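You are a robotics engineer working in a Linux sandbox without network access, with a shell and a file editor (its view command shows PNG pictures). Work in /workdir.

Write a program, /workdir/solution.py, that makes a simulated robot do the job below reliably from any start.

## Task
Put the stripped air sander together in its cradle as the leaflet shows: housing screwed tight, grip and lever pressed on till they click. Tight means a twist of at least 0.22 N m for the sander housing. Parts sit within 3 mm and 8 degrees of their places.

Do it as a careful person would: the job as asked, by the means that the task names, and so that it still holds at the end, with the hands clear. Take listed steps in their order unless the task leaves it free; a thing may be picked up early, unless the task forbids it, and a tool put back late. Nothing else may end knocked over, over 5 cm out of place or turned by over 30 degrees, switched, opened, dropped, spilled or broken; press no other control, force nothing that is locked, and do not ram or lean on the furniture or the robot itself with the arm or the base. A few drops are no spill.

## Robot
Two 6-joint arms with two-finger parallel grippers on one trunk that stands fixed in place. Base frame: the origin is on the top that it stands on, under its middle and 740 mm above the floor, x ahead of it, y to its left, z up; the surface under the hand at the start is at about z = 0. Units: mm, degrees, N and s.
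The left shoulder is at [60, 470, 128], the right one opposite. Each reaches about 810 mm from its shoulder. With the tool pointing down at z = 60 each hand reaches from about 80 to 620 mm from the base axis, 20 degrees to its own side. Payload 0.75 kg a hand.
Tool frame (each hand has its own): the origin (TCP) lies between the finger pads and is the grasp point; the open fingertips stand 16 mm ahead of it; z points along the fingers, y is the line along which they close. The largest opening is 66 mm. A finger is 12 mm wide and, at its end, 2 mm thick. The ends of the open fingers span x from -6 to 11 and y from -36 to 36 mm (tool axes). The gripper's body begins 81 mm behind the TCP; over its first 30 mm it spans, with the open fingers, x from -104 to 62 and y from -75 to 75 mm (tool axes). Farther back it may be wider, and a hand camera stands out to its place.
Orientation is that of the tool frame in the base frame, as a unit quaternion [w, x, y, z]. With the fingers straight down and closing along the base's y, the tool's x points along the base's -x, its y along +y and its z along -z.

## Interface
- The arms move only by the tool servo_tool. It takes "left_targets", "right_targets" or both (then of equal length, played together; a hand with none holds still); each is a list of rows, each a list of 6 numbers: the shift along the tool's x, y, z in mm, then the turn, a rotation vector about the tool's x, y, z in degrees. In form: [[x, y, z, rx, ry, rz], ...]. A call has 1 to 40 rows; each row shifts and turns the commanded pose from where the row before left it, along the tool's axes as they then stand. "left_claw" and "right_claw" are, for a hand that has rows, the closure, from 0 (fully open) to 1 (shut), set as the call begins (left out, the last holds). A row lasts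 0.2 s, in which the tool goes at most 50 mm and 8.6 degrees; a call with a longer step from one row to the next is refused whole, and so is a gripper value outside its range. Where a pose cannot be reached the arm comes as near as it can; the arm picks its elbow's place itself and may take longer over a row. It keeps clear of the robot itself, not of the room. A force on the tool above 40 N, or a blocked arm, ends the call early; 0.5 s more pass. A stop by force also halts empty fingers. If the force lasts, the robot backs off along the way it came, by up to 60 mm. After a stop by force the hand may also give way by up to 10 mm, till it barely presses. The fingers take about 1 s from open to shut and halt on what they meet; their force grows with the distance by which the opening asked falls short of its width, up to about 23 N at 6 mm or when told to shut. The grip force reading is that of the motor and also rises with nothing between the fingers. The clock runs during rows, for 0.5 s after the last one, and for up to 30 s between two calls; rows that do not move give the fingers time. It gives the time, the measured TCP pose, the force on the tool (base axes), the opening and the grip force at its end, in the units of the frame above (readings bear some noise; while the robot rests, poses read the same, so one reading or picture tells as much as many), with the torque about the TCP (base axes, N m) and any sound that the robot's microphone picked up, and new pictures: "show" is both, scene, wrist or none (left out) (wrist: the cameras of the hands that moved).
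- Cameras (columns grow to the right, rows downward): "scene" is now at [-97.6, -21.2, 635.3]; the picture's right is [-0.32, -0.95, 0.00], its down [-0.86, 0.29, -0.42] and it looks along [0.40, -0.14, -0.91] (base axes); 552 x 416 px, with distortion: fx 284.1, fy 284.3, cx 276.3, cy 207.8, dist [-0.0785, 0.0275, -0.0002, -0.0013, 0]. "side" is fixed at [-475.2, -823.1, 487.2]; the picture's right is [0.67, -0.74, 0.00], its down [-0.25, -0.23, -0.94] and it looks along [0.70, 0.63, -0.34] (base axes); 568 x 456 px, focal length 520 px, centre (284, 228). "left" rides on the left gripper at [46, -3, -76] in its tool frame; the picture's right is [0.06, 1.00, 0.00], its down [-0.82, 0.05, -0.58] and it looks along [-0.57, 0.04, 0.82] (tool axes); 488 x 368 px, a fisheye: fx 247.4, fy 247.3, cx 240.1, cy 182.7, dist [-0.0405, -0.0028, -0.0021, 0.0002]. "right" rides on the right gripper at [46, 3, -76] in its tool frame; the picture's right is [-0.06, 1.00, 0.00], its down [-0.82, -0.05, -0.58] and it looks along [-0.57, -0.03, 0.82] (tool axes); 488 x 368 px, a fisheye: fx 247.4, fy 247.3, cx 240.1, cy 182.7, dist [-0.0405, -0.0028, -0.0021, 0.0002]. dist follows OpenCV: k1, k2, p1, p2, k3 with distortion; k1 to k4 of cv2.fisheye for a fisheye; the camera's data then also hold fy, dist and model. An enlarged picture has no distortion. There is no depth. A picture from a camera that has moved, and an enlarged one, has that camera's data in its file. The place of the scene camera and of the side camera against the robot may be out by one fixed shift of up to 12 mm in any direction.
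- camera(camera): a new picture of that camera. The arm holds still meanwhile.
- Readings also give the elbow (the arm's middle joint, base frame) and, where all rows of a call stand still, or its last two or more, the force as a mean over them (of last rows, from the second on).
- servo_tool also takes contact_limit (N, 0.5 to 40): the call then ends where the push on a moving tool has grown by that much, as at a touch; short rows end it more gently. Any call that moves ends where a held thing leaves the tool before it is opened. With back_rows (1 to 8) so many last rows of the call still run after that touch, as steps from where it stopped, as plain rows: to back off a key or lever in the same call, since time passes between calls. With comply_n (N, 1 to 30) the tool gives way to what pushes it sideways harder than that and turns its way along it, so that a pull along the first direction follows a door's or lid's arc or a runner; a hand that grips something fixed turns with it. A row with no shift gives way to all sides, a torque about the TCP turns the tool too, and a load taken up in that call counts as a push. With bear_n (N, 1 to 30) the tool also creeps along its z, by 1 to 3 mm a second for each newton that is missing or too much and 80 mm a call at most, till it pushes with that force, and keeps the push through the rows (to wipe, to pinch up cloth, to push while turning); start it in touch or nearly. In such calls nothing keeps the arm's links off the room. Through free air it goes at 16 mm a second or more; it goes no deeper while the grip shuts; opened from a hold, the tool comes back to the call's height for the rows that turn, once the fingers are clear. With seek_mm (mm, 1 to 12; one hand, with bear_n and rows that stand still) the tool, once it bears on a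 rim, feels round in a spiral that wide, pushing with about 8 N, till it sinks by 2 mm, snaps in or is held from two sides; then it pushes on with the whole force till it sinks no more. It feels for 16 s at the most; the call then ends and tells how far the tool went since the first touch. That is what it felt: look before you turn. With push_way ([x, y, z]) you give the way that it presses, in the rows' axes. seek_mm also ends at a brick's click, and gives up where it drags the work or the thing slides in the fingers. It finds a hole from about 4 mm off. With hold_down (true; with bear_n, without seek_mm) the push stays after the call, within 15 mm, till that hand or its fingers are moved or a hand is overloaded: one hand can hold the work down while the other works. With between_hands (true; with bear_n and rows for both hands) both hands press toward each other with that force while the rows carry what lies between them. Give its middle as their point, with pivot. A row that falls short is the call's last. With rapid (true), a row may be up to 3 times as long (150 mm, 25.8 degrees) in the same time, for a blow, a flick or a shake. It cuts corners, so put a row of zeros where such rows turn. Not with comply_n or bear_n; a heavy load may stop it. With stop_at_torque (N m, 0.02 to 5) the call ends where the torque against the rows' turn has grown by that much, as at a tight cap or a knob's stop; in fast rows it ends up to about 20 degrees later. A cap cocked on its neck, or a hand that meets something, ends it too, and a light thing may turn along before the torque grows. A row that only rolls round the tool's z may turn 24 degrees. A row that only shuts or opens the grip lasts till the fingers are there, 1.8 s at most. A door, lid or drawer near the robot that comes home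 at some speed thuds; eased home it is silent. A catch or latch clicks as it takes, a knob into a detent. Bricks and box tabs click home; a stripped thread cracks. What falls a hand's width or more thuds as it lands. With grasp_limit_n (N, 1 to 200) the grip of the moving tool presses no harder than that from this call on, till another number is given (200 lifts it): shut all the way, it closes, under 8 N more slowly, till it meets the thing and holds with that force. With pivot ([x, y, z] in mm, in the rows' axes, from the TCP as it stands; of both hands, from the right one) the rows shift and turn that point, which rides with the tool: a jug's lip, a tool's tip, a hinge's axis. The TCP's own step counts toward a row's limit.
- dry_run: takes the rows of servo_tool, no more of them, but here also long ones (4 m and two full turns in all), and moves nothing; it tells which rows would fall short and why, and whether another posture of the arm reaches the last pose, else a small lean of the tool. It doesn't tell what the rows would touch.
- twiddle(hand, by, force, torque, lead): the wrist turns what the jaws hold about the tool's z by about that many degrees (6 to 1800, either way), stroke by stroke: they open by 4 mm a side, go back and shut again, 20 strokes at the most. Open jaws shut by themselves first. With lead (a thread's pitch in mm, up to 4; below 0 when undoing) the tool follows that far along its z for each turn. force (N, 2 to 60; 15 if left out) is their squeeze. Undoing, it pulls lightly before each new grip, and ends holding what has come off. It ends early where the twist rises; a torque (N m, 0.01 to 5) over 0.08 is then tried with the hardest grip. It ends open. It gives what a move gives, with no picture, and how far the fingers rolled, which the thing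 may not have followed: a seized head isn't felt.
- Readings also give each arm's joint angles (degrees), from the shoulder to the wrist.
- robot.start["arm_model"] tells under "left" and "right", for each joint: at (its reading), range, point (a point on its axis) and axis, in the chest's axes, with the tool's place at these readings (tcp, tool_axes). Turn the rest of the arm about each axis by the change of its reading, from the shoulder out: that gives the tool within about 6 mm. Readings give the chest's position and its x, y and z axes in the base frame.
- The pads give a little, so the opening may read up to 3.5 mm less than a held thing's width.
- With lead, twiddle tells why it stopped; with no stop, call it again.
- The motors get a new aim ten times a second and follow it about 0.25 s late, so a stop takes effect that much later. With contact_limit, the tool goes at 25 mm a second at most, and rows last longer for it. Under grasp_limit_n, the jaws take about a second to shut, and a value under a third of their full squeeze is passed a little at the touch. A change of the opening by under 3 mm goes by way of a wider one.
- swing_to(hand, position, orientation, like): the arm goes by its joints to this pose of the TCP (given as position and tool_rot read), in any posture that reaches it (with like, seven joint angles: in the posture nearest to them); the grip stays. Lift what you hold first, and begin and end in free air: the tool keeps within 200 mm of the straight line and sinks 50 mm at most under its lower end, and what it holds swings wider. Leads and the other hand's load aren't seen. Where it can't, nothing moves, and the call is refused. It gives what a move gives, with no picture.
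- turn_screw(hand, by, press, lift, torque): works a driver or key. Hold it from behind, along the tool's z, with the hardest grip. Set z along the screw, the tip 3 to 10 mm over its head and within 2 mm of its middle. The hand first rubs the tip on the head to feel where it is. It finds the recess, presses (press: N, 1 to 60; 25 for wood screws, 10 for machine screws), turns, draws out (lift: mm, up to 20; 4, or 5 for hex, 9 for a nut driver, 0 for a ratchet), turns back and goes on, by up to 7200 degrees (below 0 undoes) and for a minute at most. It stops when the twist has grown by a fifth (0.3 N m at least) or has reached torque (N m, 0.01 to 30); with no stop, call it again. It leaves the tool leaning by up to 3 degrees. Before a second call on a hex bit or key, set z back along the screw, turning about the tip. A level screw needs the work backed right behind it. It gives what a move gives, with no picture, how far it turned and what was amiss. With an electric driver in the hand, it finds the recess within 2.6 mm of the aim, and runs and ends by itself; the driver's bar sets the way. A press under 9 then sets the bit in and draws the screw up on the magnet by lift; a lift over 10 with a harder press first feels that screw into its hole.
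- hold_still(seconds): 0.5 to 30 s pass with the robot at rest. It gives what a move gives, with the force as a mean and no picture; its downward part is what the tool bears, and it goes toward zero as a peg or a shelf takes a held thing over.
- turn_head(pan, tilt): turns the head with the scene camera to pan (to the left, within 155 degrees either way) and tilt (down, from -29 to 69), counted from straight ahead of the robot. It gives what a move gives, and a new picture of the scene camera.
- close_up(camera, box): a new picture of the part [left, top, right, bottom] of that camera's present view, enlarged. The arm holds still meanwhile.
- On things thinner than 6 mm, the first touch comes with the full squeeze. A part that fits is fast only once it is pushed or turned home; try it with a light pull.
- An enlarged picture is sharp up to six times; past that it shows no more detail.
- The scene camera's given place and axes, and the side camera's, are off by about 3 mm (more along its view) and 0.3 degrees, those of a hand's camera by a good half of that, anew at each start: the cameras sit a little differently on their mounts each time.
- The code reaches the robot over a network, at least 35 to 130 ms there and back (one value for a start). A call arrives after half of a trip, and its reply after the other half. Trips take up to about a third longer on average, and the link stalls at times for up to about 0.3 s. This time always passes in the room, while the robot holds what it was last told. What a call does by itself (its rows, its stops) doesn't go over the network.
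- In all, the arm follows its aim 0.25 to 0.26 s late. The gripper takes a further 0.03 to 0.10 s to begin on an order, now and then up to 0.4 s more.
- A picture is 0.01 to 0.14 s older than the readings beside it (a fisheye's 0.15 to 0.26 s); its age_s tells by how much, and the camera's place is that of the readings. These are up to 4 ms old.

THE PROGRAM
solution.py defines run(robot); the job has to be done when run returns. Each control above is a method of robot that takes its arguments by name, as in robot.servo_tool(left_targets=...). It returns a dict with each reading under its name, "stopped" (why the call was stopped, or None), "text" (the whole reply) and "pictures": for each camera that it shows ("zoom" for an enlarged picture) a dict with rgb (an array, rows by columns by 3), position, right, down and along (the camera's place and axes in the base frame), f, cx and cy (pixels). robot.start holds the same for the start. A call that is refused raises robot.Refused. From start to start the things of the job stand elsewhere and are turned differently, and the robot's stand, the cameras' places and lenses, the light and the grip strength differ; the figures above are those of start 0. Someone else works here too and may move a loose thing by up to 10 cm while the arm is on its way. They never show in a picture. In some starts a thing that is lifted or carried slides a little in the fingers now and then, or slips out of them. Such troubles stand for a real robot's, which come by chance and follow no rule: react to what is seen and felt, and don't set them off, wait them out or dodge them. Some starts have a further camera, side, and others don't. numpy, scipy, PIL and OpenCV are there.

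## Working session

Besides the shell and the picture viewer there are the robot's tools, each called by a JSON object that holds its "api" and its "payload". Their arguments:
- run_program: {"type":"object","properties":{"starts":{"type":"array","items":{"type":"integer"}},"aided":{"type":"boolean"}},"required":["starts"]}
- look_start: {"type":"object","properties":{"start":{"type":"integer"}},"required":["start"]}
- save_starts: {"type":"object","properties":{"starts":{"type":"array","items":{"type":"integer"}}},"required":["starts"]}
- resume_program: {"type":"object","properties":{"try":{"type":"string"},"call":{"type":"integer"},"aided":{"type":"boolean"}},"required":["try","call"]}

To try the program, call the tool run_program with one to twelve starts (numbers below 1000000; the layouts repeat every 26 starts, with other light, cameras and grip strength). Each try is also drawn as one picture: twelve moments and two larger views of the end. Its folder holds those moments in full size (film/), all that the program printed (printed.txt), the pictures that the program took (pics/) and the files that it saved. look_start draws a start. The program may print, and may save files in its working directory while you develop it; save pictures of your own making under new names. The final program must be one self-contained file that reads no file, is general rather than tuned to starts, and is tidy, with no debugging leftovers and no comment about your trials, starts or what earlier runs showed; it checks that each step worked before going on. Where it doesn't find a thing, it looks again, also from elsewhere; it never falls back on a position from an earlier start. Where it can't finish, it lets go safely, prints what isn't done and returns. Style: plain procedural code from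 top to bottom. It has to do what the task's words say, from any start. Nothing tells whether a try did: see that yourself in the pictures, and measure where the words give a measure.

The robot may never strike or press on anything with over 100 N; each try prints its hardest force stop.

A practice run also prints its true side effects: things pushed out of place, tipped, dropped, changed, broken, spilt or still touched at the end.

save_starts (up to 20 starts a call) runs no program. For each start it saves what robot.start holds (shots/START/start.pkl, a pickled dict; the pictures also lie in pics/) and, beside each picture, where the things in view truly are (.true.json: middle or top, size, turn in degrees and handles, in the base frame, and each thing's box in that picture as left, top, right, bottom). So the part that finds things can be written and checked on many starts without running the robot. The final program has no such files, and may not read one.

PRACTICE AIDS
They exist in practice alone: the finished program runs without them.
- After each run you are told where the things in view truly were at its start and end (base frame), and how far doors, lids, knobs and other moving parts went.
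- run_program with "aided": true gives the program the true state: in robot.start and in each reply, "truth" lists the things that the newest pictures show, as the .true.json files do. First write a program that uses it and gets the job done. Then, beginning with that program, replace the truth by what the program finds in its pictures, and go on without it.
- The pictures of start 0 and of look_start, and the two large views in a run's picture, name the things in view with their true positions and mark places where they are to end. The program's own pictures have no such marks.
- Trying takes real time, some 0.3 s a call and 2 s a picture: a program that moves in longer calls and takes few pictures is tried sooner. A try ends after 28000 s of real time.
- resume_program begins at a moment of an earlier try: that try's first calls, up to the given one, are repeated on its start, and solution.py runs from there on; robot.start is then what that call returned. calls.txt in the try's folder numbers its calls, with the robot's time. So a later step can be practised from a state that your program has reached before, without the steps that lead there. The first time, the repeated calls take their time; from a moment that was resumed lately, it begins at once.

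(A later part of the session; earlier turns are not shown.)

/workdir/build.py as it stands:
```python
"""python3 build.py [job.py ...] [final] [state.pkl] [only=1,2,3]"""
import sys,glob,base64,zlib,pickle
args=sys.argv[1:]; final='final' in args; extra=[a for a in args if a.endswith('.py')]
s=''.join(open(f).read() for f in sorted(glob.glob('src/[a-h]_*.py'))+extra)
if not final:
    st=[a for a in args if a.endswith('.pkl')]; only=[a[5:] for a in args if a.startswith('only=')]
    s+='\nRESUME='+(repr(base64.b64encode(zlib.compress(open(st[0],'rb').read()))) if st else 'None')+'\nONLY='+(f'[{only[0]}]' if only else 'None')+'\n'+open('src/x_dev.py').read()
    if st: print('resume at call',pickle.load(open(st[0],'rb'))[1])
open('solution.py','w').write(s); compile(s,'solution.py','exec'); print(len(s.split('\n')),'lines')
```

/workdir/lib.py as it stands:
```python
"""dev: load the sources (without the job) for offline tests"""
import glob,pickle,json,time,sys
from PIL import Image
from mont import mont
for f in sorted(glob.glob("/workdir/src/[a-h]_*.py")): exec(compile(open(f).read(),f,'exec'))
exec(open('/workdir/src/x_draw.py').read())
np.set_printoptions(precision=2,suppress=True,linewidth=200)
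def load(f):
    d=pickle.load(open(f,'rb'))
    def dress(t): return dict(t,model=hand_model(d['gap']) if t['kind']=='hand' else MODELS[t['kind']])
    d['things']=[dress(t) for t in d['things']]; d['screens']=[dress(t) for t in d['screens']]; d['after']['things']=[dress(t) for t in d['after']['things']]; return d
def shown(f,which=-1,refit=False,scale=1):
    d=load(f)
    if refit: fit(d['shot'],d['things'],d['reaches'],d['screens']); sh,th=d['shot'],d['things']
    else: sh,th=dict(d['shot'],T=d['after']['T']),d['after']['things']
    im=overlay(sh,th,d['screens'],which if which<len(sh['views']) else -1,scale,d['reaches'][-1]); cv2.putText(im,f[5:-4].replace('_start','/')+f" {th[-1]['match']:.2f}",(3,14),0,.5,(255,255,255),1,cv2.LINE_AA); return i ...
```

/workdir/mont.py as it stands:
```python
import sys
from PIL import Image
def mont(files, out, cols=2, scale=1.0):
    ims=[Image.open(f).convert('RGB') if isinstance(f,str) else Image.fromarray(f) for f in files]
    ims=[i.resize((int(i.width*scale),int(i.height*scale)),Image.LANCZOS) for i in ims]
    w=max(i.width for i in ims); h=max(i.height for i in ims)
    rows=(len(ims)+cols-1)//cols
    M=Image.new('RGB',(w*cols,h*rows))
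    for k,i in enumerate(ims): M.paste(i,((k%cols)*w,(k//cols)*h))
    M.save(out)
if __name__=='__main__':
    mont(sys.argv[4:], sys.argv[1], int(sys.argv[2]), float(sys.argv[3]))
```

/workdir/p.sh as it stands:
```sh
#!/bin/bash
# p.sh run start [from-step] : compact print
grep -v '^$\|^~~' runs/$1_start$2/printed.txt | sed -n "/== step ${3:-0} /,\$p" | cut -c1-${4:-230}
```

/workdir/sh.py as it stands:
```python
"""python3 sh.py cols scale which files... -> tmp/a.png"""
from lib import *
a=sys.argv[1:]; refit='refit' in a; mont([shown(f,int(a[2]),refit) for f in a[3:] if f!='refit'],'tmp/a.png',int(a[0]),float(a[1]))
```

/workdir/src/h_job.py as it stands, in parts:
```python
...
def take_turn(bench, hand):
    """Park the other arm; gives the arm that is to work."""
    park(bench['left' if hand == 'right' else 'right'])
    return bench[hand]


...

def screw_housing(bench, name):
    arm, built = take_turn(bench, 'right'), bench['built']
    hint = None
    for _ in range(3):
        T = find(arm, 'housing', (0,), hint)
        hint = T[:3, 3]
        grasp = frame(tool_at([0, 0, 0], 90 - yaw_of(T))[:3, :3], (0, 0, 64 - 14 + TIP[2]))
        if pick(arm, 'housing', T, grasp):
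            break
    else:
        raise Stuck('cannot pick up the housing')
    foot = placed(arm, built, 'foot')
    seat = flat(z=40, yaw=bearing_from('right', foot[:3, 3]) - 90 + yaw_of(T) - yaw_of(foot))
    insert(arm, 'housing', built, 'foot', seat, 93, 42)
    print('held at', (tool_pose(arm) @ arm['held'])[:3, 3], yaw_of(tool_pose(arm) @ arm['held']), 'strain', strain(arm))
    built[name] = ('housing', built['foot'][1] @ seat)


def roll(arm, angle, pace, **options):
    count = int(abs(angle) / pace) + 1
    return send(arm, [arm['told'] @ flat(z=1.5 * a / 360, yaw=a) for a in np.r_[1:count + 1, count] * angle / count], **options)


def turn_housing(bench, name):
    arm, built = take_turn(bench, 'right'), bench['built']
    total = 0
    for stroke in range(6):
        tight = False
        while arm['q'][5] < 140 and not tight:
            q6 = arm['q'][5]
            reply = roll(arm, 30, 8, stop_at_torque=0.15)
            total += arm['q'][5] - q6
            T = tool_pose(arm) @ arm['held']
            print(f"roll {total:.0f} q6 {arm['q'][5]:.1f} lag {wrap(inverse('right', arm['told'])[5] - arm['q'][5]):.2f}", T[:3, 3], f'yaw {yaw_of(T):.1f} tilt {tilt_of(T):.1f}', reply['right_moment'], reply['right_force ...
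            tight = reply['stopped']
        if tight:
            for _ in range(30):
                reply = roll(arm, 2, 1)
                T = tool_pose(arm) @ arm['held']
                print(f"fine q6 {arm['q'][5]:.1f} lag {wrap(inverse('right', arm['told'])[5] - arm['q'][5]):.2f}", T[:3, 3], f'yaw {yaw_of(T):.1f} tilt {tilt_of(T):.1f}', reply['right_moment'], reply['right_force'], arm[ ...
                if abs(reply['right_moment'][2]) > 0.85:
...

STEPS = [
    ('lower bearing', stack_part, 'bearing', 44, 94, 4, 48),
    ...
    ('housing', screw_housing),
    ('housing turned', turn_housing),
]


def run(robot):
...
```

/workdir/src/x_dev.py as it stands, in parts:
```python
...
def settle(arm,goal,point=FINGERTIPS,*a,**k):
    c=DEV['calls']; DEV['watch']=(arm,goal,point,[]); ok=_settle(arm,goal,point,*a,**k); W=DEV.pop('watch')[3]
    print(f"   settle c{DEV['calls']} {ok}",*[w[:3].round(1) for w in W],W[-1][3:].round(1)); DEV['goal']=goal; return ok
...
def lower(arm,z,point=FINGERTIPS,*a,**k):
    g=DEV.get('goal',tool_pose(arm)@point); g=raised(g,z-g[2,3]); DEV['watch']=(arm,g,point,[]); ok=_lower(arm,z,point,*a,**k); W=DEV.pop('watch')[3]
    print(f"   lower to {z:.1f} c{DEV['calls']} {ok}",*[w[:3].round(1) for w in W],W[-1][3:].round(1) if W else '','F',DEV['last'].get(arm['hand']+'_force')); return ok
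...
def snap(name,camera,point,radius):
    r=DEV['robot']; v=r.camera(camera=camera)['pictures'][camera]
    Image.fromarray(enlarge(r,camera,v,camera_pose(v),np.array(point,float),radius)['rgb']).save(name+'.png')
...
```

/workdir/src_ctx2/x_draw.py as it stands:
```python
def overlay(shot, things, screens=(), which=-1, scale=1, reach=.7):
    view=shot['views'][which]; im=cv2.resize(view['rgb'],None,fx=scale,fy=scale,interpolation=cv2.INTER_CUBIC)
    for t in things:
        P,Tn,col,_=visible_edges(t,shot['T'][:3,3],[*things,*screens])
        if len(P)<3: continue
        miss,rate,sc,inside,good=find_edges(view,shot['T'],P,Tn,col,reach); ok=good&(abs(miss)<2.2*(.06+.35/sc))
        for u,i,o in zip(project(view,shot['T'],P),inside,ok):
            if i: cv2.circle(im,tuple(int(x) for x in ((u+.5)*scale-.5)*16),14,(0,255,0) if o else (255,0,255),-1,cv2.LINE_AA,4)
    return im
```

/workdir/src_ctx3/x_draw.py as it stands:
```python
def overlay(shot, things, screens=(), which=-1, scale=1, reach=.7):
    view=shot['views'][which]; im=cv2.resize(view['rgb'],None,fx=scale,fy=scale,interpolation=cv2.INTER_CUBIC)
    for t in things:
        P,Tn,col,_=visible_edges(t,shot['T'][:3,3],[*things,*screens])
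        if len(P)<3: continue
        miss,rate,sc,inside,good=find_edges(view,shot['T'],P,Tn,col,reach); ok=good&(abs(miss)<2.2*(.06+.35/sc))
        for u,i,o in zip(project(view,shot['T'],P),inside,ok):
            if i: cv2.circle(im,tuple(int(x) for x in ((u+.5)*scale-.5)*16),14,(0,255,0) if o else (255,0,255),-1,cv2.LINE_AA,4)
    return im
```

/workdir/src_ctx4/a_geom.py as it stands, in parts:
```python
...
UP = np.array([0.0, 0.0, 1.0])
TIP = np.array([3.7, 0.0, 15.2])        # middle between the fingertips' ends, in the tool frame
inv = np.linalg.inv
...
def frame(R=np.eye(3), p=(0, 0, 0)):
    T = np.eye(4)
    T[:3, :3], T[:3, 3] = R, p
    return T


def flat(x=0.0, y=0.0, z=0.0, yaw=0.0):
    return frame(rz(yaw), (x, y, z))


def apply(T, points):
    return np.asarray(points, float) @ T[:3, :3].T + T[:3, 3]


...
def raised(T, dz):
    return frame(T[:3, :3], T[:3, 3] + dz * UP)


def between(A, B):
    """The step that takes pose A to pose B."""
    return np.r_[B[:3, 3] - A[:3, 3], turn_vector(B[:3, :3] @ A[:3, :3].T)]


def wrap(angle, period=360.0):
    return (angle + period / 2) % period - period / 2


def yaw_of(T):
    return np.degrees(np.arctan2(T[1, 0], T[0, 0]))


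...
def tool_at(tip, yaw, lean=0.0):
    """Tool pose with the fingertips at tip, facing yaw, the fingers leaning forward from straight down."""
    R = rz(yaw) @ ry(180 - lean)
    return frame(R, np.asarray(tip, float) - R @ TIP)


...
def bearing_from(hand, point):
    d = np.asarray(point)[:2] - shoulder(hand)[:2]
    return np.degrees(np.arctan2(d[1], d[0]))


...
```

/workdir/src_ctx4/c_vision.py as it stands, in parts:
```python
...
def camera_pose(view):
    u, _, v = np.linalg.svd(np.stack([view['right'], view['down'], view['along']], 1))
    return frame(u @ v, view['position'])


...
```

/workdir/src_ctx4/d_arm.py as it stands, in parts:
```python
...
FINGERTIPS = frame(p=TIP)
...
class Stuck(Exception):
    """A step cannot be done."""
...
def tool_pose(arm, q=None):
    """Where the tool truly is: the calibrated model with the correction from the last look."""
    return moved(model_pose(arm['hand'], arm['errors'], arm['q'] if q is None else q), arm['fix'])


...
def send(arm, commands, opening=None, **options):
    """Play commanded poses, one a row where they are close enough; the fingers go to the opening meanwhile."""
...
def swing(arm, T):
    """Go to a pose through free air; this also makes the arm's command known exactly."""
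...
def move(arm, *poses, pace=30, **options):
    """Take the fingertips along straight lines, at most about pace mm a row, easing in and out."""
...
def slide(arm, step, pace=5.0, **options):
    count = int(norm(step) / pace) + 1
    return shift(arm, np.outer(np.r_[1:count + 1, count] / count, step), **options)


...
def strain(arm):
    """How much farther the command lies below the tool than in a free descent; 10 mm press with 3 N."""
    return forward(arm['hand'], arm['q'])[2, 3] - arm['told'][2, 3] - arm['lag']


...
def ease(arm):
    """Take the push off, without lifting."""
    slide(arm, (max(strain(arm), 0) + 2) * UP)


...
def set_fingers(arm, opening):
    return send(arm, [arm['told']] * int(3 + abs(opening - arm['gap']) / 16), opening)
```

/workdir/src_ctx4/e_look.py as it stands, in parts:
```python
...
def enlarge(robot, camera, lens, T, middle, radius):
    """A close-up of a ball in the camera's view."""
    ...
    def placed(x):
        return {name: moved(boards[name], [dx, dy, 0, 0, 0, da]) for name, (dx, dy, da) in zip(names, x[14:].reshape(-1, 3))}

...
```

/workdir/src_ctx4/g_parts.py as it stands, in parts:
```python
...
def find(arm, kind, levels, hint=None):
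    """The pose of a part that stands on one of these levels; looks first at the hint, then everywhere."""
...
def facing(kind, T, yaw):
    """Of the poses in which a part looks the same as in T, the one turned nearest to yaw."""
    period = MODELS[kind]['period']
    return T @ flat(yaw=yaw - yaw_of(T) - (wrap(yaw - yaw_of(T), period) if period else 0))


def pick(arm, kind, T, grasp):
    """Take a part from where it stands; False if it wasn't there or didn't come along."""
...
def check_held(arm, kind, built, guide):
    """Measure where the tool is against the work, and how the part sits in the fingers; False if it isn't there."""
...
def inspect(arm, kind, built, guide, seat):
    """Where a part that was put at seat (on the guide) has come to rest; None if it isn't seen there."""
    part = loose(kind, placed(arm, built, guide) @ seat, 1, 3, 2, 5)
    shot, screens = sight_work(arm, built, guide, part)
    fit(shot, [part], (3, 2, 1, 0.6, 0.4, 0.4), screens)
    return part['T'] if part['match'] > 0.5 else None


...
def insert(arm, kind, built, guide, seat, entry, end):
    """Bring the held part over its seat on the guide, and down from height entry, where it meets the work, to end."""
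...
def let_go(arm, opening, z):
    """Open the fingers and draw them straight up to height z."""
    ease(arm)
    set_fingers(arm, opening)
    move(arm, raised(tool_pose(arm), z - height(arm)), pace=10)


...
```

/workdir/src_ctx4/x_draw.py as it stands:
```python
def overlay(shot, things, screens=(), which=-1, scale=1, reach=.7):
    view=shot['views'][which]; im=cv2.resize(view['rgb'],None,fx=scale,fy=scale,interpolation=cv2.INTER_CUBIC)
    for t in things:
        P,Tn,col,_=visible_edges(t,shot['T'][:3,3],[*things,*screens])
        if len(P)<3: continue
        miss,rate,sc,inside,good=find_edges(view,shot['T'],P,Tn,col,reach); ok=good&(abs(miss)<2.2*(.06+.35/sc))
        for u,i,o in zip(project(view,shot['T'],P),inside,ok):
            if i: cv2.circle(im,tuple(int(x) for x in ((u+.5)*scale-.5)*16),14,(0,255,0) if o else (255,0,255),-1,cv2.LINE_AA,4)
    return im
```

```bash
cd /workdir && python3 - <<'E'
s=open('src/h_job.py').read()
a=s.index('def screw_housing'); b=s.index('STEPS = [')
s=s[:a]+'''def screw_housing(bench, name):
    arm, built = take_turn(bench, 'right'), bench['built']
    hint = None
    for _ in range(3):
        T = find(arm, 'housing', (0,), hint)
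        hint = T[:3, 3]
        grasp = frame(tool_at([0, 0, 0], 90 - yaw_of(T))[:3, :3], (0, 0, 64 - 16 + TIP[2]))
        if pick(arm, 'housing', T, grasp):
            break
    else:
        raise Stuck('cannot pick up the housing')
    insert(arm, 'housing', built, 'foot', flat(z=44), 93, 43)
    let_go(arm, 66, 128)
    T = inspect(arm, 'housing', built, 'foot', flat(z=44))
    print('housing', between(placed(arm, built, 'foot'), T))
    built[name] = ('housing', inv(arm['places']['cradle']) @ T)


def roll(arm, angle, pace, **options):
    count = int(abs(angle) / pace) + 1
    return send(arm, [arm['told'] @ flat(z=1.5 * a / 360, yaw=a) for a in np.r_[1:count + 1, count] * angle / count], **options)


def turn_housing(bench, name):
    arm, built = take_turn(bench, 'right'), bench['built']
    for stroke in range(7):
        foot, T = placed(arm, built, 'foot'), placed(arm, built, 'housing')
        R = tool_at([0, 0, 0], bearing_from('right', foot[:3, 3]) + 130)[:3, :3]
        move(arm, frame(R, foot[:3, 3] + (128 + TIP[2]) * UP), opening=66)
        built.pop('housing')
        T = inspect(arm, 'housing', built, 'foot', inv(foot) @ T)
        print('housing at', between(foot, T))
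        goal = frame(R, T[:3, 3] + (64 - 16 + TIP[2]) * UP) @ FINGERTIPS
        settle(arm, raised(goal, 24))
        lower(arm, goal[2, 3])
        ease(arm)
        set_fingers(arm, 0)
        arm['held'] = inv(tool_pose(arm)) @ T
        twists = []
        if roll(arm, 135 - arm['q'][5], 8, stop_at_torque=0.15)['stopped']:
            while len(twists) < 12 and (len(twists) < 2 or min(twists[-2:]) < 0.36):
                twists.append(roll(arm, 2.5, 1)['right_moment'][2] - 0.11)
                print(round(yaw_of(inv(foot) @ tool_pose(arm) @ arm['held']), 1), round(twists[-1], 2))
        built['housing'] = ('housing', inv(arm['places']['cradle']) @ tool_pose(arm) @ arm['held'])
        let_go(arm, 66, 128)
        if twists and min(twists[-2:]) > 0.3:
            break
    T = inv(foot) @ placed(arm, built, 'housing')
    built.pop('housing')
    T = inspect(arm, 'housing', built, 'foot', T)
    print('housing at', between(foot, T))
    built['housing'] = ('housing', inv(arm['places']['cradle']) @ T)
    swing(arm, raised(tool_pose(arm), 20))


def press(arm, most):
    for k in range(25):
        reply = slide(arm, -2.5 * UP, pace=1.5)
        print('press', k, (tool_pose(arm) @ arm['held'])[:3, 3], round(strain(arm), 1), reply['right_force'], reply['right_moment'], arm['gap'])
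        if 'click' in reply['text'] or reply['stopped'] or reply['right_force'][2] > most:
            break


def press_grip(bench, name):
    arm, built = take_turn(bench, 'right'), bench['built']
    rest = arm['places']['rest']
    T = find(arm, 'grip', (14, 12, 0), apply(rest, [0, 30, 0]))
    across = wrap(yaw_of(rest) + 90, 180)
    grasp = tool_at([TIP[0] - 2, 0, 7.5], 0)
    if not pick(arm, 'grip', facing('grip', T, across + 30 * np.sign(across)), grasp):
        raise Stuck('cannot pick up the grip')
    housing = placed(arm, built, 'housing')
    seat = flat(z=58, yaw=bearing_from('right', housing[:3, 3]) - yaw_of(housing))
    insert(arm, 'grip', built, 'housing', seat, housing[2, 3] + 64, housing[2, 3] + 61)
    snap('g0', 'side', housing[:3, 3] + 50 * UP, 90)
    press(arm, 28)
    snap('g1', 'side', housing[:3, 3] + 50 * UP, 90)
    let_go(arm, 66, 145)
    T = inspect(arm, 'grip', built, 'housing', seat)
    print('grip at', between(placed(arm, built, 'housing') @ seat, T))
    built[name] = ('grip', built['housing'][1] @ seat)


def press_lever(bench, name):
    arm, built = take_turn(bench, 'right'), bench['built']
    rest = arm['places']['rest']
    T = find(arm, 'lever', (13,), apply(rest, [0, -38, 0]))
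    grasp = tool_at([37, 0, 14], 180)
    if not pick(arm, 'lever', T, grasp):
        raise Stuck('cannot pick up the lever')
    held = tool_pose(arm) @ arm['held']
    snap('l0', 'side', held[:3, 3] + 20 * UP, 70)
    snap('l1', 'scene', held[:3, 3] + 20 * UP, 70)
    housing = placed(arm, built, 'housing')
    seat = flat(56.1 - 37, 0, 36)
    high = raised(housing @ seat, 30) @ inv(arm['held'])
    move(arm, raised(tool_pose(arm), 50), raised(high, 15), high)
    check_held(arm, 'lever', built, 'housing')
    held = tool_pose(arm) @ arm['held']
    print('LEVER', held.tolist())
    for camera in ('side', 'scene'):
        v = arm['robot'].camera(camera=camera)['pictures'][camera]
        pickle.dump((enlarge(arm['robot'], camera, v, camera_pose(v), held[:3, 3] + 10 * UP, 80), held, housing), open(f'lev_{camera}.pkl', 'wb'))
    insert(arm, 'lever', built, 'housing', seat, housing[2, 3] + 44, housing[2, 3] + 39)
    snap('l2', 'side', housing[:3, 3] + 50 * UP, 90)
    press(arm, 28)
    snap('l3', 'side', housing[:3, 3] + 50 * UP, 90)
    let_go(arm, 34, 145)
    T = inspect(arm, 'lever', built, 'housing', seat)
    print('lever at', between(placed(arm, built, 'housing') @ seat, T))
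    snap('l4', 'side', housing[:3, 3] + 50 * UP, 90)


'''+s[b:]
s=s.replace("""    ('housing turned', turn_housing),
""","""    ('housing turned', turn_housing),
    ('grip', press_grip),
    ('lever', press_lever),
""")
open('src/h_job.py','w').write(s)
E
python3 build.py only=11,12,13,14
```

```text
1287 lines
```

{"api": "run_program", "payload": {"starts": [0]}}

```text
start 0: the program ran to its end; ended at 452 s after 309 calls; force stops 0; side effects: none; picture: runs/029_start0/film.png
truly, at the start (base frame, mm): ball bearing middle [185.0, 88.0, 22.0], turned -105.0 degrees; ball bearing middle [205.0, 165.0, 22.0], turned -105.0 degrees; bronze end plate middle [226.0, 242.0, 23.0], turned -75.0 degrees; motor cylinder middle [283.0, 145.0, 29.0], turned -80.0 degrees; slotted rotor middle [262.0, 67.0, 29.0], turned -95.0 degrees; bronze end plate middle [303.0, 222.0, 23.0], turned -145.0 degrees; rotor vane middle [94.0, -171.0, 21.0], turned -122.0 degrees; sander housing middle [336.0, -309.0, 32.0], turned -68.0 degrees; palm grip middle [340.0, -458.0, 24.0], turned -84.0 degrees; paddle lever middle [272.0, -464.0, 36.0], turned -84.0 degrees; lever rest middle [310.0, -461.0, 28.0], turned -84.0 degrees; leaflet middle [550.0, -410.0, 133.0], turned -100.0 degrees; sander foot middle [220.0, -87.0, 47.0], turned -90.0 degrees; vane holder middle [60.0, -225.0, 9.0], turned -122.0 degrees
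truly, at the end (base frame, mm): ball bearing middle [185.0, 88.0, 22.0], turned -105.0 degrees; ball bearing middle [205.0, 165.0, 22.0], turned -105.0 degrees; bronze end plate middle [226.0, 242.0, 23.0], turned -75.0 degrees; motor cylinder middle [283.0, 145.0, 29.0], turned -80.0 degrees; slotted rotor middle [262.0, 67.0, 29.0], turned -95.0 degrees; bronze end plate middle [303.0, 222.0, 23.0], turned -145.0 degrees; rotor vane middle [94.0, -171.0, 21.0], turned -122.0 degrees; rotor vane middle [77.0, -198.0, 21.0], turned -122.0 degrees; rotor vane middle [60.0, -225.0, 21.0], turned -122.0 degrees; rotor vane middle [43.0, -252.0, 21.0], turned -122.0 degrees; rotor vane middle [26.0, -279.0, 21.0], turned -122.0 degrees; sander housing middle [219.0, -129.0, 72.0], turned -91.0 degrees; palm grip middle [220.0, -101.0, 108.0], turned -48.0 degrees; paddle lever middle [217.0, -127.0, 103.0], turned -89.0 degrees; sander foot middle [220.0, -88.0, 47.0], turned -90.0 degrees; vane holder middle [60.0, -225.0, 9.0], turned -122.0 degrees
-2.4, -0.9, 19.3] [-0.22, 0.13, 0.0] 23.3
press 3 [ 218.91 -111.33   79.57] 12.6 [-2.5, -0.6, 20.7] [-0.18, 0.09, 0.0] 23.3
press 4 [ 219.04 -110.13   78.91] 14.1 [-1.7, -0.2, 22.4] [-0.15, 0.08, 0.02] 23.3
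press 5 [ 218.67 -109.33   77.34] 14.9 [-3.5, -0.2, 21.6] [-0.12, 0.08, -0.04] 23.3
press 6 [ 218.77 -108.96   75.99] 15.9 [-2.3, 0.4, 21.9] [-0.12, 0.11, -0.03] 22.9
press 7 [ 218.87 -108.2    73.62] 16.0 [-1.7, -1.0, 22.7] [-0.13, 0.15, -0.03] 22.9
press 8 [ 218.69 -107.91   71.52] 16.4 [-2.9, 0.8, 22.6] [-0.12, 0.14, -0.04] 22.9
press 9 [ 218.83 -107.65   68.41] 15.9 [-2.3, 0.8, 23.6] [-0.15, 0.2, 0.01] 22.9
press 10 [ 218.84 -107.36   68.36] 18.3 [-2.1, -0.7, 32.7] [-0.32, 0.32, 0.02] 22.9
   [f100_housing c309] [-0.03  0.29  0.02 -0.07 -0.06  0.04] cradle m1.00/90  foot m0.95/38 [0.32 0.03 0.   0.   0.   0.  ] housing m0.43/250 [ 0.44 -0.33  0.58  0.   -0.    0.3 ]
   [f101_lever c309]  lever m0.32/123 [-0.9   0.36  2.17 -0.7  -0.83  2.74]
FAILED TypeError("'NoneType' object is not subscriptable") [('g', 1268), ('press_lever', 1195), ('between', 66)]
real time 583 calls 309
```

```bash
cd /workdir && ./p.sh 029 0 11 170 | grep -v '^   \(lower\|\[f\)' | cut -c1-170
```

```text
== step 11 at call 39 t 50.4
   settle c62 True [-0.1 -0.3  2.8] [0.1 0.  0.1]
   gap 59.2
   held [-1.12 -0.01 62.26] [-0.2  -0.98  0.  ]
   settle c78 True [-0.2 -0.8  1.3] [-0.   1.7  2.2] [ 0.2 -0.9 -0.2] [-0.4 -0.5  1.7] [-0.1  0.3  0.2]
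housing [ 0.06 -0.07 44.01 -0.2  -0.01 -0.27]
== step 12 at call 104 t 130.0
housing at [ 0.27 -0.05 44.27  0.03 -0.21 -0.95]
   settle c111 True [0.8 0.5 3.1] [ 1.3 -1.   2. ] [-0.4  0.1 -0.3] [ 0.1 -0.3  0.3]
housing at [-0.94 -0.09 42.95 -0.18 -0.09 94.47]
   settle c128 True [0.2 0.  4.1] [ 0.2 -0.3 -0.1] [-0.1 -0.3  0.3]
housing at [   0.05   -0.33   41.89    0.54   -0.36 -170.09]
   settle c145 True [ 1.4 -0.4  3.3] [-0.6 -0.3  1. ] [-0.1 -0.3  0.3]
housing at [ -0.33  -0.1   40.79   0.24  -0.25 -75.15]
   settle c164 True [ 1.6 -0.2  4.1] [0.1 0.8 0.7] [-0.6 -0.6  0.5] [ 0.6 -0.6  1.3] [-0.1 -0.2  0.2]
housing at [-0.53  0.21 39.72  0.26  0.02 19.96]
   settle c181 True [ 1.3 -0.1  3.1] [0.5 0.5 1.8] [-0.  -0.3  0.3]
   <servo_tool c188> | stopped in row 3 (right hand): the torque grew by the amount asked; the commanded pose is now the measured one
7.7 0.11
5.3 0.23
3.0 0.27
1.0 0.36
-1.6 0.33
-4.0 0.39
-6.4 0.36
housing at [-0.66 -0.09 39.65 -0.14 -0.31 -5.25]
== step 13 at call 202 t 328.2
   settle c209 True [0.4 0.3 3.9] [ 0.1 -0.1  0.1]
   gap 56.2
   held [ 4.07 -0.08 21.98] [-0.    1.    0.01]
   settle c222 True [ 1.1 -0.2  4.3] [ 0.4  0.4 -0.2] [ 0.  -0.2  0.1]
   <servo_tool c229> | heard: snap
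press 0 [217.2  -97.04  98.25] 0.8 [0.6, 1.5, 6.1] [-0.07, 0.47, -0.04] 56.2
press 1 [217.19 -97.05  98.16] 3.2 [1.4, 0.7, 9.6] [-0.05, 0.46, 0.02] 56.2
press 2 [217.3  -97.02  98.09] 5.7 [0.0, 1.4, 12.5] [-0.18, 0.31, -0.06] 56.2
press 3 [217.37 -96.86  98.13] 8.2 [-0.9, -0.9, 15.4] [-0.26, 0.33, -0.03] 56.2
press 4 [217.38 -96.77  98.12] 10.7 [-1.6, -2.1, 17.6] [-0.28, 0.29, -0.03] 56.2
press 5 [217.42 -96.69  98.13] 13.2 [-2.3, -3.0, 20.6] [-0.32, 0.25, -0.04] 56.2
press 6 [217.51 -96.59  98.13] 15.7 [-2.5, -4.4, 24.1] [-0.44, 0.19, -0.06] 56.2
press 7 [217.67 -96.34  98.04] 18.1 [-3.7, -5.1, 28.5] [-0.52, 0.15, -0.05] 56.2
grip at [ 0.   -0.23  0.37  0.27  0.11 -0.16]
== step 14 at call 244 t 380.4
   settle c253 True [ 1.  -1.8  2.6] [-1.3  0.6  2.6] [ 0.5 -0.3 -0.2] [-0.4 -0.1  0.3]
   gap 23.3
   held [-38.85  -0.94  32.54] [ 0.02 -1.   -0.  ]
LEVER [[-0.032255344229479684, 0.9994789383036373, 0.0012019384644461322, 217.10702124749062], [-0.9969684850701784, -0.03208908734641464, -0.07088109938585416, -111.5732
   held [-42.44  -1.53  32.9 ] [ 0.04 -1.    0.  ]
   settle c281 True [ 1.2 -0.1  2.3] [-0.3 -0.4  1.6] [-0.2 -0.3  0.4]
press 0 [ 218.12 -115.55   79.91] 6.5 [-0.6, -0.9, 15.1] [-0.22, 0.15, -0.01] 23.3
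press 1 [ 218.73 -114.41   79.8 ] 8.5 [-1.4, -1.3, 17.8] [-0.21, 0.09, -0.01] 23.3
press 2 [ 218.99 -113.22   79.77] 10.7 [-2.4, -0.9, 19.3] [-0.22, 0.13, 0.0] 23.3
press 3 [ 218.91 -111.33   79.57] 12.6 [-2.5, -0.6, 20.7] [-0.18, 0.09, 0.0] 23.3
press 4 [ 219.04 -110.13   78.91] 14.1 [-1.7, -0.2, 22.4] [-0.15, 0.08, 0.02] 23.3
press 5 [ 218.67 -109.33   77.34] 14.9 [-3.5, -0.2, 21.6] [-0.12, 0.08, -0.04] 23.3
press 6 [ 218.77 -108.96   75.99] 15.9 [-2.3, 0.4, 21.9] [-0.12, 0.11, -0.03] 22.9
press 7 [ 218.87 -108.2    73.62] 16.0 [-1.7, -1.0, 22.7] [-0.13, 0.15, -0.03] 22.9
press 8 [ 218.69 -107.91   71.52] 16.4 [-2.9, 0.8, 22.6] [-0.12, 0.14, -0.04] 22.9
press 9 [ 218.83 -107.65   68.41] 15.9 [-2.3, 0.8, 23.6] [-0.15, 0.2, 0.01] 22.9
press 10 [ 218.84 -107.36   68.36] 18.3 [-2.1, -0.7, 32.7] [-0.32, 0.32, 0.02] 22.9
FAILED TypeError("'NoneType' object is not subscriptable") [('g', 1268), ('press_lever', 1195), ('between', 66)]
real time 583 calls 309
                                                                                                                                                                          
```

```bash
cd /workdir && python3 mont.py tmp/a.png 4 0.8 runs/029_start0/{g0,g1,l0,l1,l2,l3}.png; ./p.sh 029 0 13 330 | grep -v press | cut -c1-300 | head -60
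```

```text
== step 13 at call 202 t 328.2
   [f036_grip c205]  grip m0.92/230 [ 0.88  0.61 -0.17  0.    0.    0.  ]
   [f037_grip c208]  grip m0.95/230 [ 1.02  1.79 -0.32  0.    0.    0.  ]
   settle c209 True [0.4 0.3 3.9] [ 0.1 -0.1  0.1]
   lower to 21.0 c213 True [ 0.5  0.2 16.5] [ 0.6 -0.1  9.4] [ 0.2 -0.   1.1] [ 0.4 -0.1 -0.7] [ 0.1 -0.   0. ] F [0.5, 0.8, 1.8]
   gap 56.2
   [f038_housing c220] [-0.4  -0.29 -0.1  -0.05 -0.13  0.05] cradle m1.00/82  foot m0.93/56 [-0.19  0.18  0.    0.    0.    0.  ] housing m0.86/187 [-0.18  0.17 -0.55  0.   -0.    4.42]
   [f039_grip c220]  grip m0.76/207 [-0.36  0.01 -0.42  0.03  0.03  0.  ]
   held [ 4.07 -0.08 21.98] [-0.    1.    0.01]
   settle c222 True [ 1.1 -0.2  4.3] [ 0.4  0.4 -0.2] [ 0.  -0.2  0.1]
   lower to 100.7 c226 True [-0.2 -0.7  2.6] [ 0.4 -0.4  1.5] [ 0.5 -0.1  1. ] [ 0.  -0.4 -0.2] [ 0.1 -0.2  0.1] F [0.4, 2.8, 2.0]
   <servo_tool c229> | heard: snap
   [f040_housing c244] [-0.44 -0.19 -0.26  0.1  -0.07 -0.04] cradle m0.95/131  foot m0.97/63 [ 0.2 -0.1  0.   0.   0.  -0. ] housing m0.81/225 [ 0.01 -0.03  0.36  0.    0.    0.16]
   [f041_grip c244]  grip m0.85/230 [ 0.01 -0.26  0.74  0.27  0.11 -0.  ]
grip at [ 0.   -0.23  0.37  0.27  0.11 -0.16]
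== step 14 at call 244 t 380.4
   [f042_lever c247]  lever m0.89/123 [-0.34  0.66 -0.19  0.    0.    0.31]
   [f043_lever c250]  lever m0.85/123 [-0.21 -0.43 -1.53  0.    0.    0.54]
   settle c253 True [ 1.  -1.8  2.6] [-1.3  0.6  2.6] [ 0.5 -0.3 -0.2] [-0.4 -0.1  0.3]
   lower to 25.3 c260 True [-0.1 -0.3 35.6] [ 1.  -0.4 27. ] [ 1.2 -0.5 18.9] [ 1.1 -0.7 11.8] [ 1.  -0.7  2.8] [ 0.1 -0.6  1.5] [ 0.8 -0.7  0.4] [-0.5 -0.1  0.2] F [0.7, 0.5, 2.3]
   gap 23.3
   [f044_housing c271] [-0.22  0.01  0.44  0.01  0.01 -0.05] cradle m1.00/84  foot m0.94/36 [-0.02  0.2   0.    0.    0.    0.  ] housing m0.39/142 [ 0.06  0.09 -0.02 -0.    0.    0.09]
   [f045_lever c271]  lever m0.48/118 [-0.5   0.12  0.15  0.17  0.17 -1.6 ]
   [f046_lever c271]  lever m0.34/122 [-0.05 -0.22 -1.25  2.15  0.02 -0.31]
   [f047_lever c271]  lever m0.22/123 [-0.03  1.88 -0.14 -1.43 -0.31  0.3 ]
   [f048_lever c271]  lever m0.37/123 [-0.27  1.93 -0.85 -1.05 -0.04 -0.23]
   [f049_lever c271]  lever m0.41/114 [-0.91 -0.74 -0.05  1.9  -1.24 -0.92]
   [f050_lever c271]  lever m0.45/121 [-0.12  0.15  0.49  4.49 -0.64 -0.3 ]
   [f051_lever c271]  lever m0.46/123 [ 0.2   0.04  0.37 -2.42  0.57 -0.49]
   [f052_lever c271]  lever m0.42/123 [-0.07 -0.31  0.8   0.46  0.03 -0.69]
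   [f053_lever c271]  lever m0.26/115 [-0.27 -1.26 -0.01  1.86 -0.55 -0.57]
   [f054_lever c271]  lever m0.28/123 [ 0.1   0.34  0.06 -0.48  0.57 -0.08]
   [f055_lever c271]  lever m0.29/110 [ 0.08  0.08  0.71 -0.01  2.32 -0.04]
   [f056_lever c271]  lever m0.32/121 [ 0.09  0.56 -0.73 -1.29 -0.1   0.1 ]
   [f057_lever c271]  lever m0.32/105 [-0.11 -0.53 -0.06 -0.52  2.51 -0.35]
   [f058_lever c271]  lever m0.33/117 [ 0.1  -0.79  0.84  0.64  1.38 -1.54]
   [f059_lever c271]  lever m0.48/117 [-0.44 -0.25 -1.35 -3.35  1.51  0.94]
   [f060_lever c271]  lever m0.33/123 [-0.15  0.45 -0.33  0.81  0.31 -0.67]
   [f061_lever c271]  lever m0.33/112 [-0.48 -0.72 -0.39  0.47 -2.35 -0.13]
   [f062_lever c271]  lever m0.54/120 [ 0.09  0.81  1.62  4.22  0.5  -1.17]
   [f063_lever c271]  lever m0.40/123 [-1.1   0.23  0.21  0.87 -0.56 -0.32]
   [f064_lever c271]  lever m0.44/123 [-0.06  1.81  0.31 -1.88  0.25 -1.02]
   [f065_lever c271]  lever m0.44/102 [-0.48  1.13  0.79 -0.44 -2.36 -0.45]
   [f066_lever c271]  lever m0.31/119 [ 0.24  0.   -1.03  0.55  0.25  0.12]
   [f067_lever c271]  lever m0.20/110 [ 0.59 -0.83  0.12  2.36  0.64 -0.41]
   [f068_lever c271]  lever m0.28/120 [ 0.33  0.67  0.91 -1.15  0.91 -1.83]
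   [f069_lever c271]  lever m0.49/123 [ 0.54  0.44 -1.6  -2.03 -2.16 -0.59]
   [f070_lever c271]  lever m0.29/123 [ 0.1  -1.2  -0.04  2.13  0.77 -0.64]
   [f071_lever c271]  lever m0.20/123 [ 0.28  1.   -0.22 -2.1   0.22  0.29]
   held [-38.85  -0.94  32.54] [ 0.02 -1.   -0.  ]
LEVER [[-0.032255344229479684, 0.9994789383036373, 0.0012019384644461322, 217.10702124749062], [-0.9969684850701784, -0.03208908734641464, -0.07088109938585416, -111.5732472520716], [-0.07080559685159754, -0.003484589030101187, 0.9974840475384957, 101.90839654236285], [0.0, 0.0, 0.0, 1.0]]
   [f072_housing c279] [-0.3  -0.12  0.02  0.07  0.06  0.02] cradle m1.00/78  foot m1.00/27 [ 0.02 -0.05  0.    0.    0.    0.  ] housing m0.35/120 [-0.03  1.07  0.04 -0.    0.    0.17]
   [f073_lever c279]  lever m0.52/116 [ 0.03  0.67 -0.63  0.61 -0.03 -0.03]
   [f074_lever c279]  lever m0.40/117 [-0.05 -1.24  0.92  0.14 -0.45  0.7 ]
   [f075_lever c279]  lever m0.35/119 [ 0.07  1.5   0.28  1.14 -0.95  0.15]
   [f076_lever c279]  lever m0.41/118 [-0.22 -0.13  1.2  -2.64 -0.14  0.38]
   [f077_lever c279]  lever m0.39/119 [-0.2  -0.77 -0.46  1.83 -1.7   0.59]
   [f078_lever c279]  lever m0.42/115 [-0.16  1.2   0.78  1.5  -0.03  0.99]
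   [f079_lever c279]  lever m0.54/123 [ 0.6  -0.44 -0.32 -4.27 -0.34 -0.82]
   [f080_lever c279]  lever m0.26/115 [-0.07  0.43 -0.2  -1.04 -1.14  0.48]
```

View /workdir/tmp/a.png

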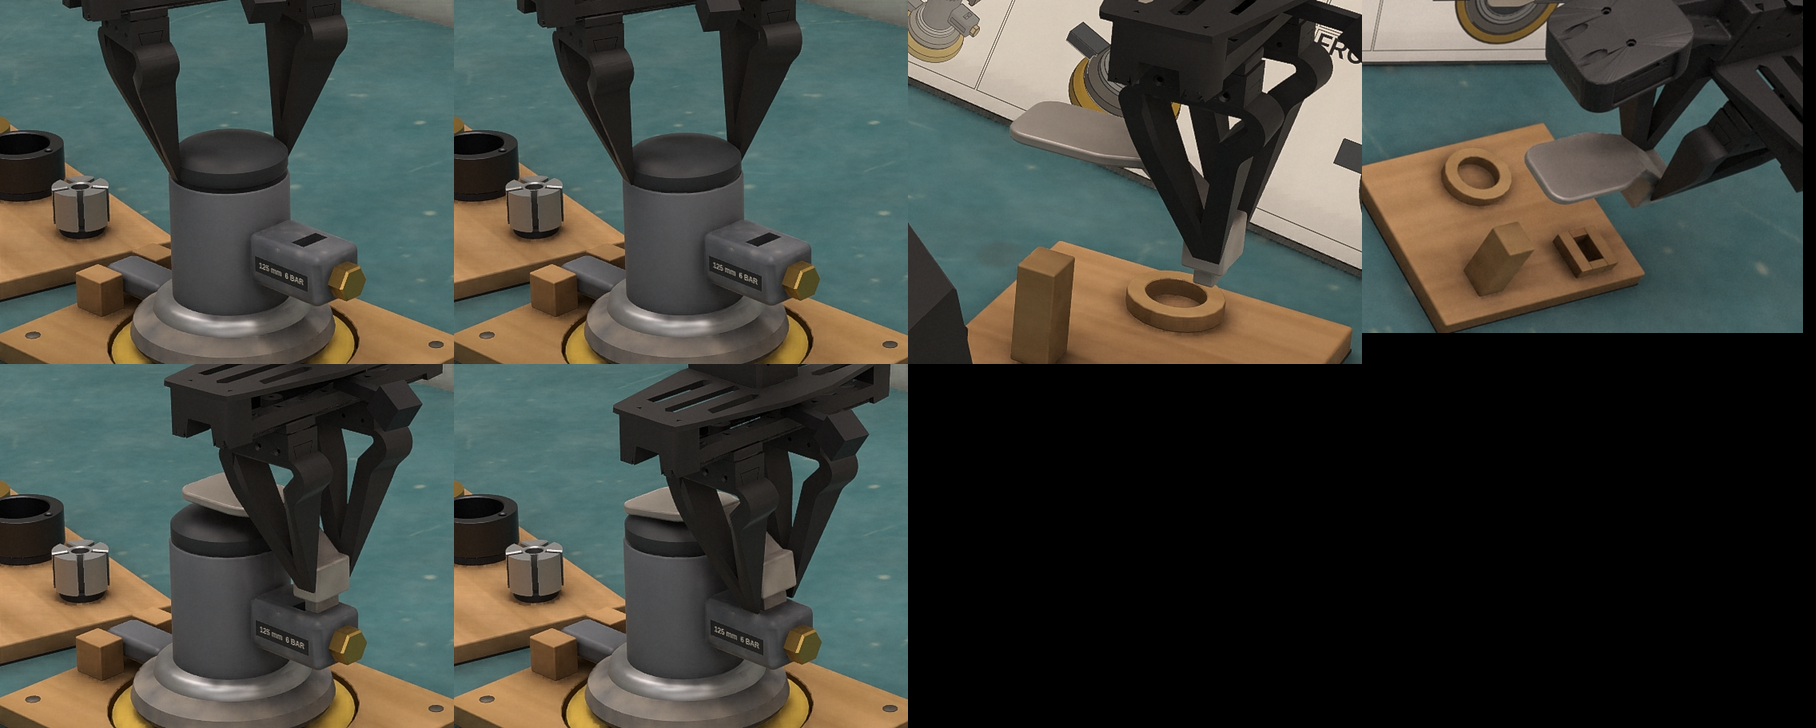

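```bash
cd /workdir && python3 sh.py 3 1.2 -1 runs/029_start0/{f043_lever,f045_lever,f044_housing}.pkl && python3 - <<'E'
from lib import *
d=load('runs/029_start0/f045_lever.pkl'); e=load('runs/029_start0/f043_lever.pkl'); f=load('runs/029_start0/f101_lever.pkl')
mont([e['shot']['views'][-1]['rgb'],d['shot']['views'][-1]['rgb'],f['shot']['views'][-1]['rgb']],'tmp/b.png',3,1.2)
a=np.array(Image.open('tmp/a.png')); b=np.array(Image.open('tmp/b.png')); Image.fromarray(np.vstack([a,b])).save('tmp/a.png')
E
```

```text
(no output)
```

View /workdir/tmp/a.png

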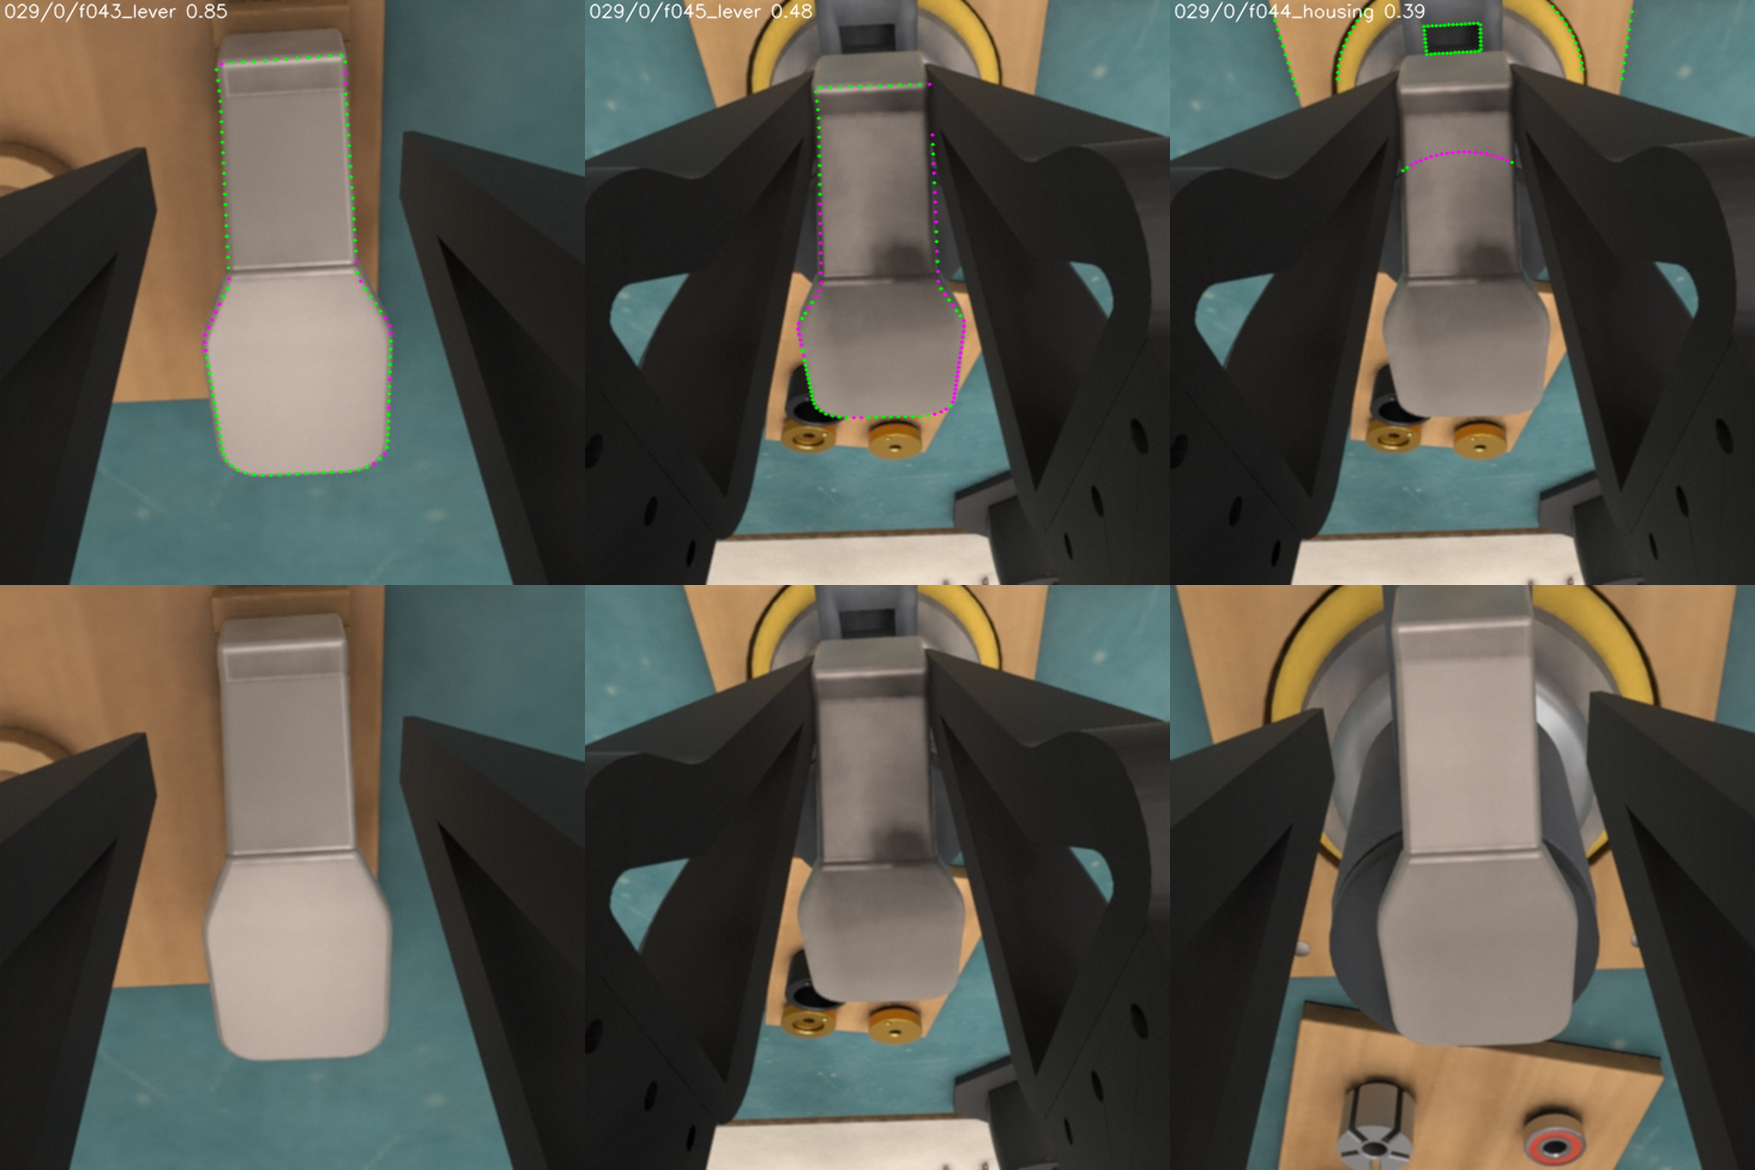

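```bash
cd /workdir && cat dims.py | head -40; python3 - <<'E'
from lib import *
ims=[]
for c in('side','scene'):
    v,held,housing=pickle.load(open(f'runs/029_start0/lev_{c}.pkl','rb')); print(v['rgb'].shape,v['f']); ims.append(cv2.resize(v['rgb'][:416,:552],None,fx=1.5,fy=1.5,interpolation=cv2.INTER_CUBIC))
a=np.array(Image.open('runs/029_start0/l0.png')); ims.append(cv2.resize(a[220:400,290:450],None,fx=3.46,fy=3.46,interpolation=cv2.INTER_CUBIC))
mont(ims,'tmp/a.png',3,1)
E
```

```text
"""dev: refine model dimensions. shots: list of dict(shot, things, screens); things sharing the same dict share a pose"""
from lib import *
def pts(m,T,eye):
    le=apply(inv(T),eye); E=m['edges']+[contour(s,le,c) for s,c in m['contours']]
    num=np.repeat(np.arange(len(E)),[len(e[0]) for e in E])
    return apply(T,np.vstack([e[0] for e in E])),np.vstack([e[1] for e in E])@T[:3,:3].T,np.array([e[2] or (0,0,0,0) for e in E],float)[num],num
def refine(S,mk,par,free,reaches,verbose=True):
    movers=[]
    for d in S:
        for m in [d['shot'],*d['things']]:
            if not any(m is x for x in movers): movers.append(m)
    idx={id(m):len(free)+6*k for k,m in enumerate(movers)}; pri=[m['T'] for m in movers]
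    slack=np.r_[[5.]*len(free),np.concatenate([m['slack'] for m in movers])]
    for reach in reaches:
        M=mk(par); Md=[mk(dict(par,**{k:par[k]+1e-4})) for k in free]; R=[];Y=[];N=[];stat={}
        for m in movers:
            if m.get('kind') in M: m['model']=M[m['kind']]
        for d in S:
            sh=d['shot']; eye=sh['T'][:3,3]
            for t in d['things']:
                P,Tn,col,num=pts(t['model'],t['T'],eye); seen=~hidden(P,eye,t,-.6)
                for o in [*d['things'],*d['screens']]:
                    if o is not t: seen&=~hidden(P,eye,o,-.3 if norm(o['T'][:2,3]-t['T'][:2,3])<3 and o['kind']!='hand' else 1.)
                if seen.sum()<3: continue
                F=[find_edges(v,sh['T'],P[seen],Tn[seen],col[seen],reach) for v in sh['views']]
                b=np.argmax([f[2]*f[3] for f in F],0),np.arange(seen.sum()); miss,rate,sc,ins,good=(np.stack(c)[b] for c in zip(*F))
                J=np.zeros((seen.sum(),len(slack)))
                if t['kind'] in M:
                    for i,m2 in enumerate(Md):
                        Q=pts(m2[t['kind']],t['T'],eye)[0]
                        if Q.shape==P.shape and abs(Q-P).max()<.01: J[:,i]=(((Q-P)/1e-4)[seen]*rate).sum(1)
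                i=idx[id(sh)]; J[:,i:i+6]=-np.c_[rate,np.radians(np.cross(P[seen]-eye,rate))]
                i=idx[id(t)]; J[:,i:i+6]=np.c_[rate,np.radians(np.cross(P[seen]-t['T'][:3,3],rate))]
                noise=.06+.35/sc; R.append(J[good]);Y.append(miss[good]);N.append(noise[good]); ok=good&(abs(miss)<2.2*noise); t['match']=ok.sum()/max(1,ins.sum())
                for e in set(num[seen]):
                    k=(num[seen]==e)&ins; s=stat.setdefault((t['kind'],int(e)),[0,0,[]]); s[0]+=ok[k].sum(); s[1]+=k.sum(); s[2]+=list(miss[k&good])
        J=np.vstack(R)*slack; y=np.concatenate(Y); noise=np.concatenate(N)
        so=np.r_[[0]*len(free),np.concatenate([between(p,m['T']) for p,m in zip(pri,movers)])]/np.maximum(slack,1e-3)*(slack>0); x=np.zeros(len(slack))
        for w in np.geomspace(1,.25,8):
            sp=np.maximum(w*reach,1.5*noise); W=(1+((y-J@x)/sp)**2)**-2/(2*sp)**2; H=(J.T*W)@J+np.eye(len(slack)); x=np.linalg.solve(H,(J.T*W)@y-so)
(456, 568, 3) 3003.8
(417, 552, 3) 1592.4
```

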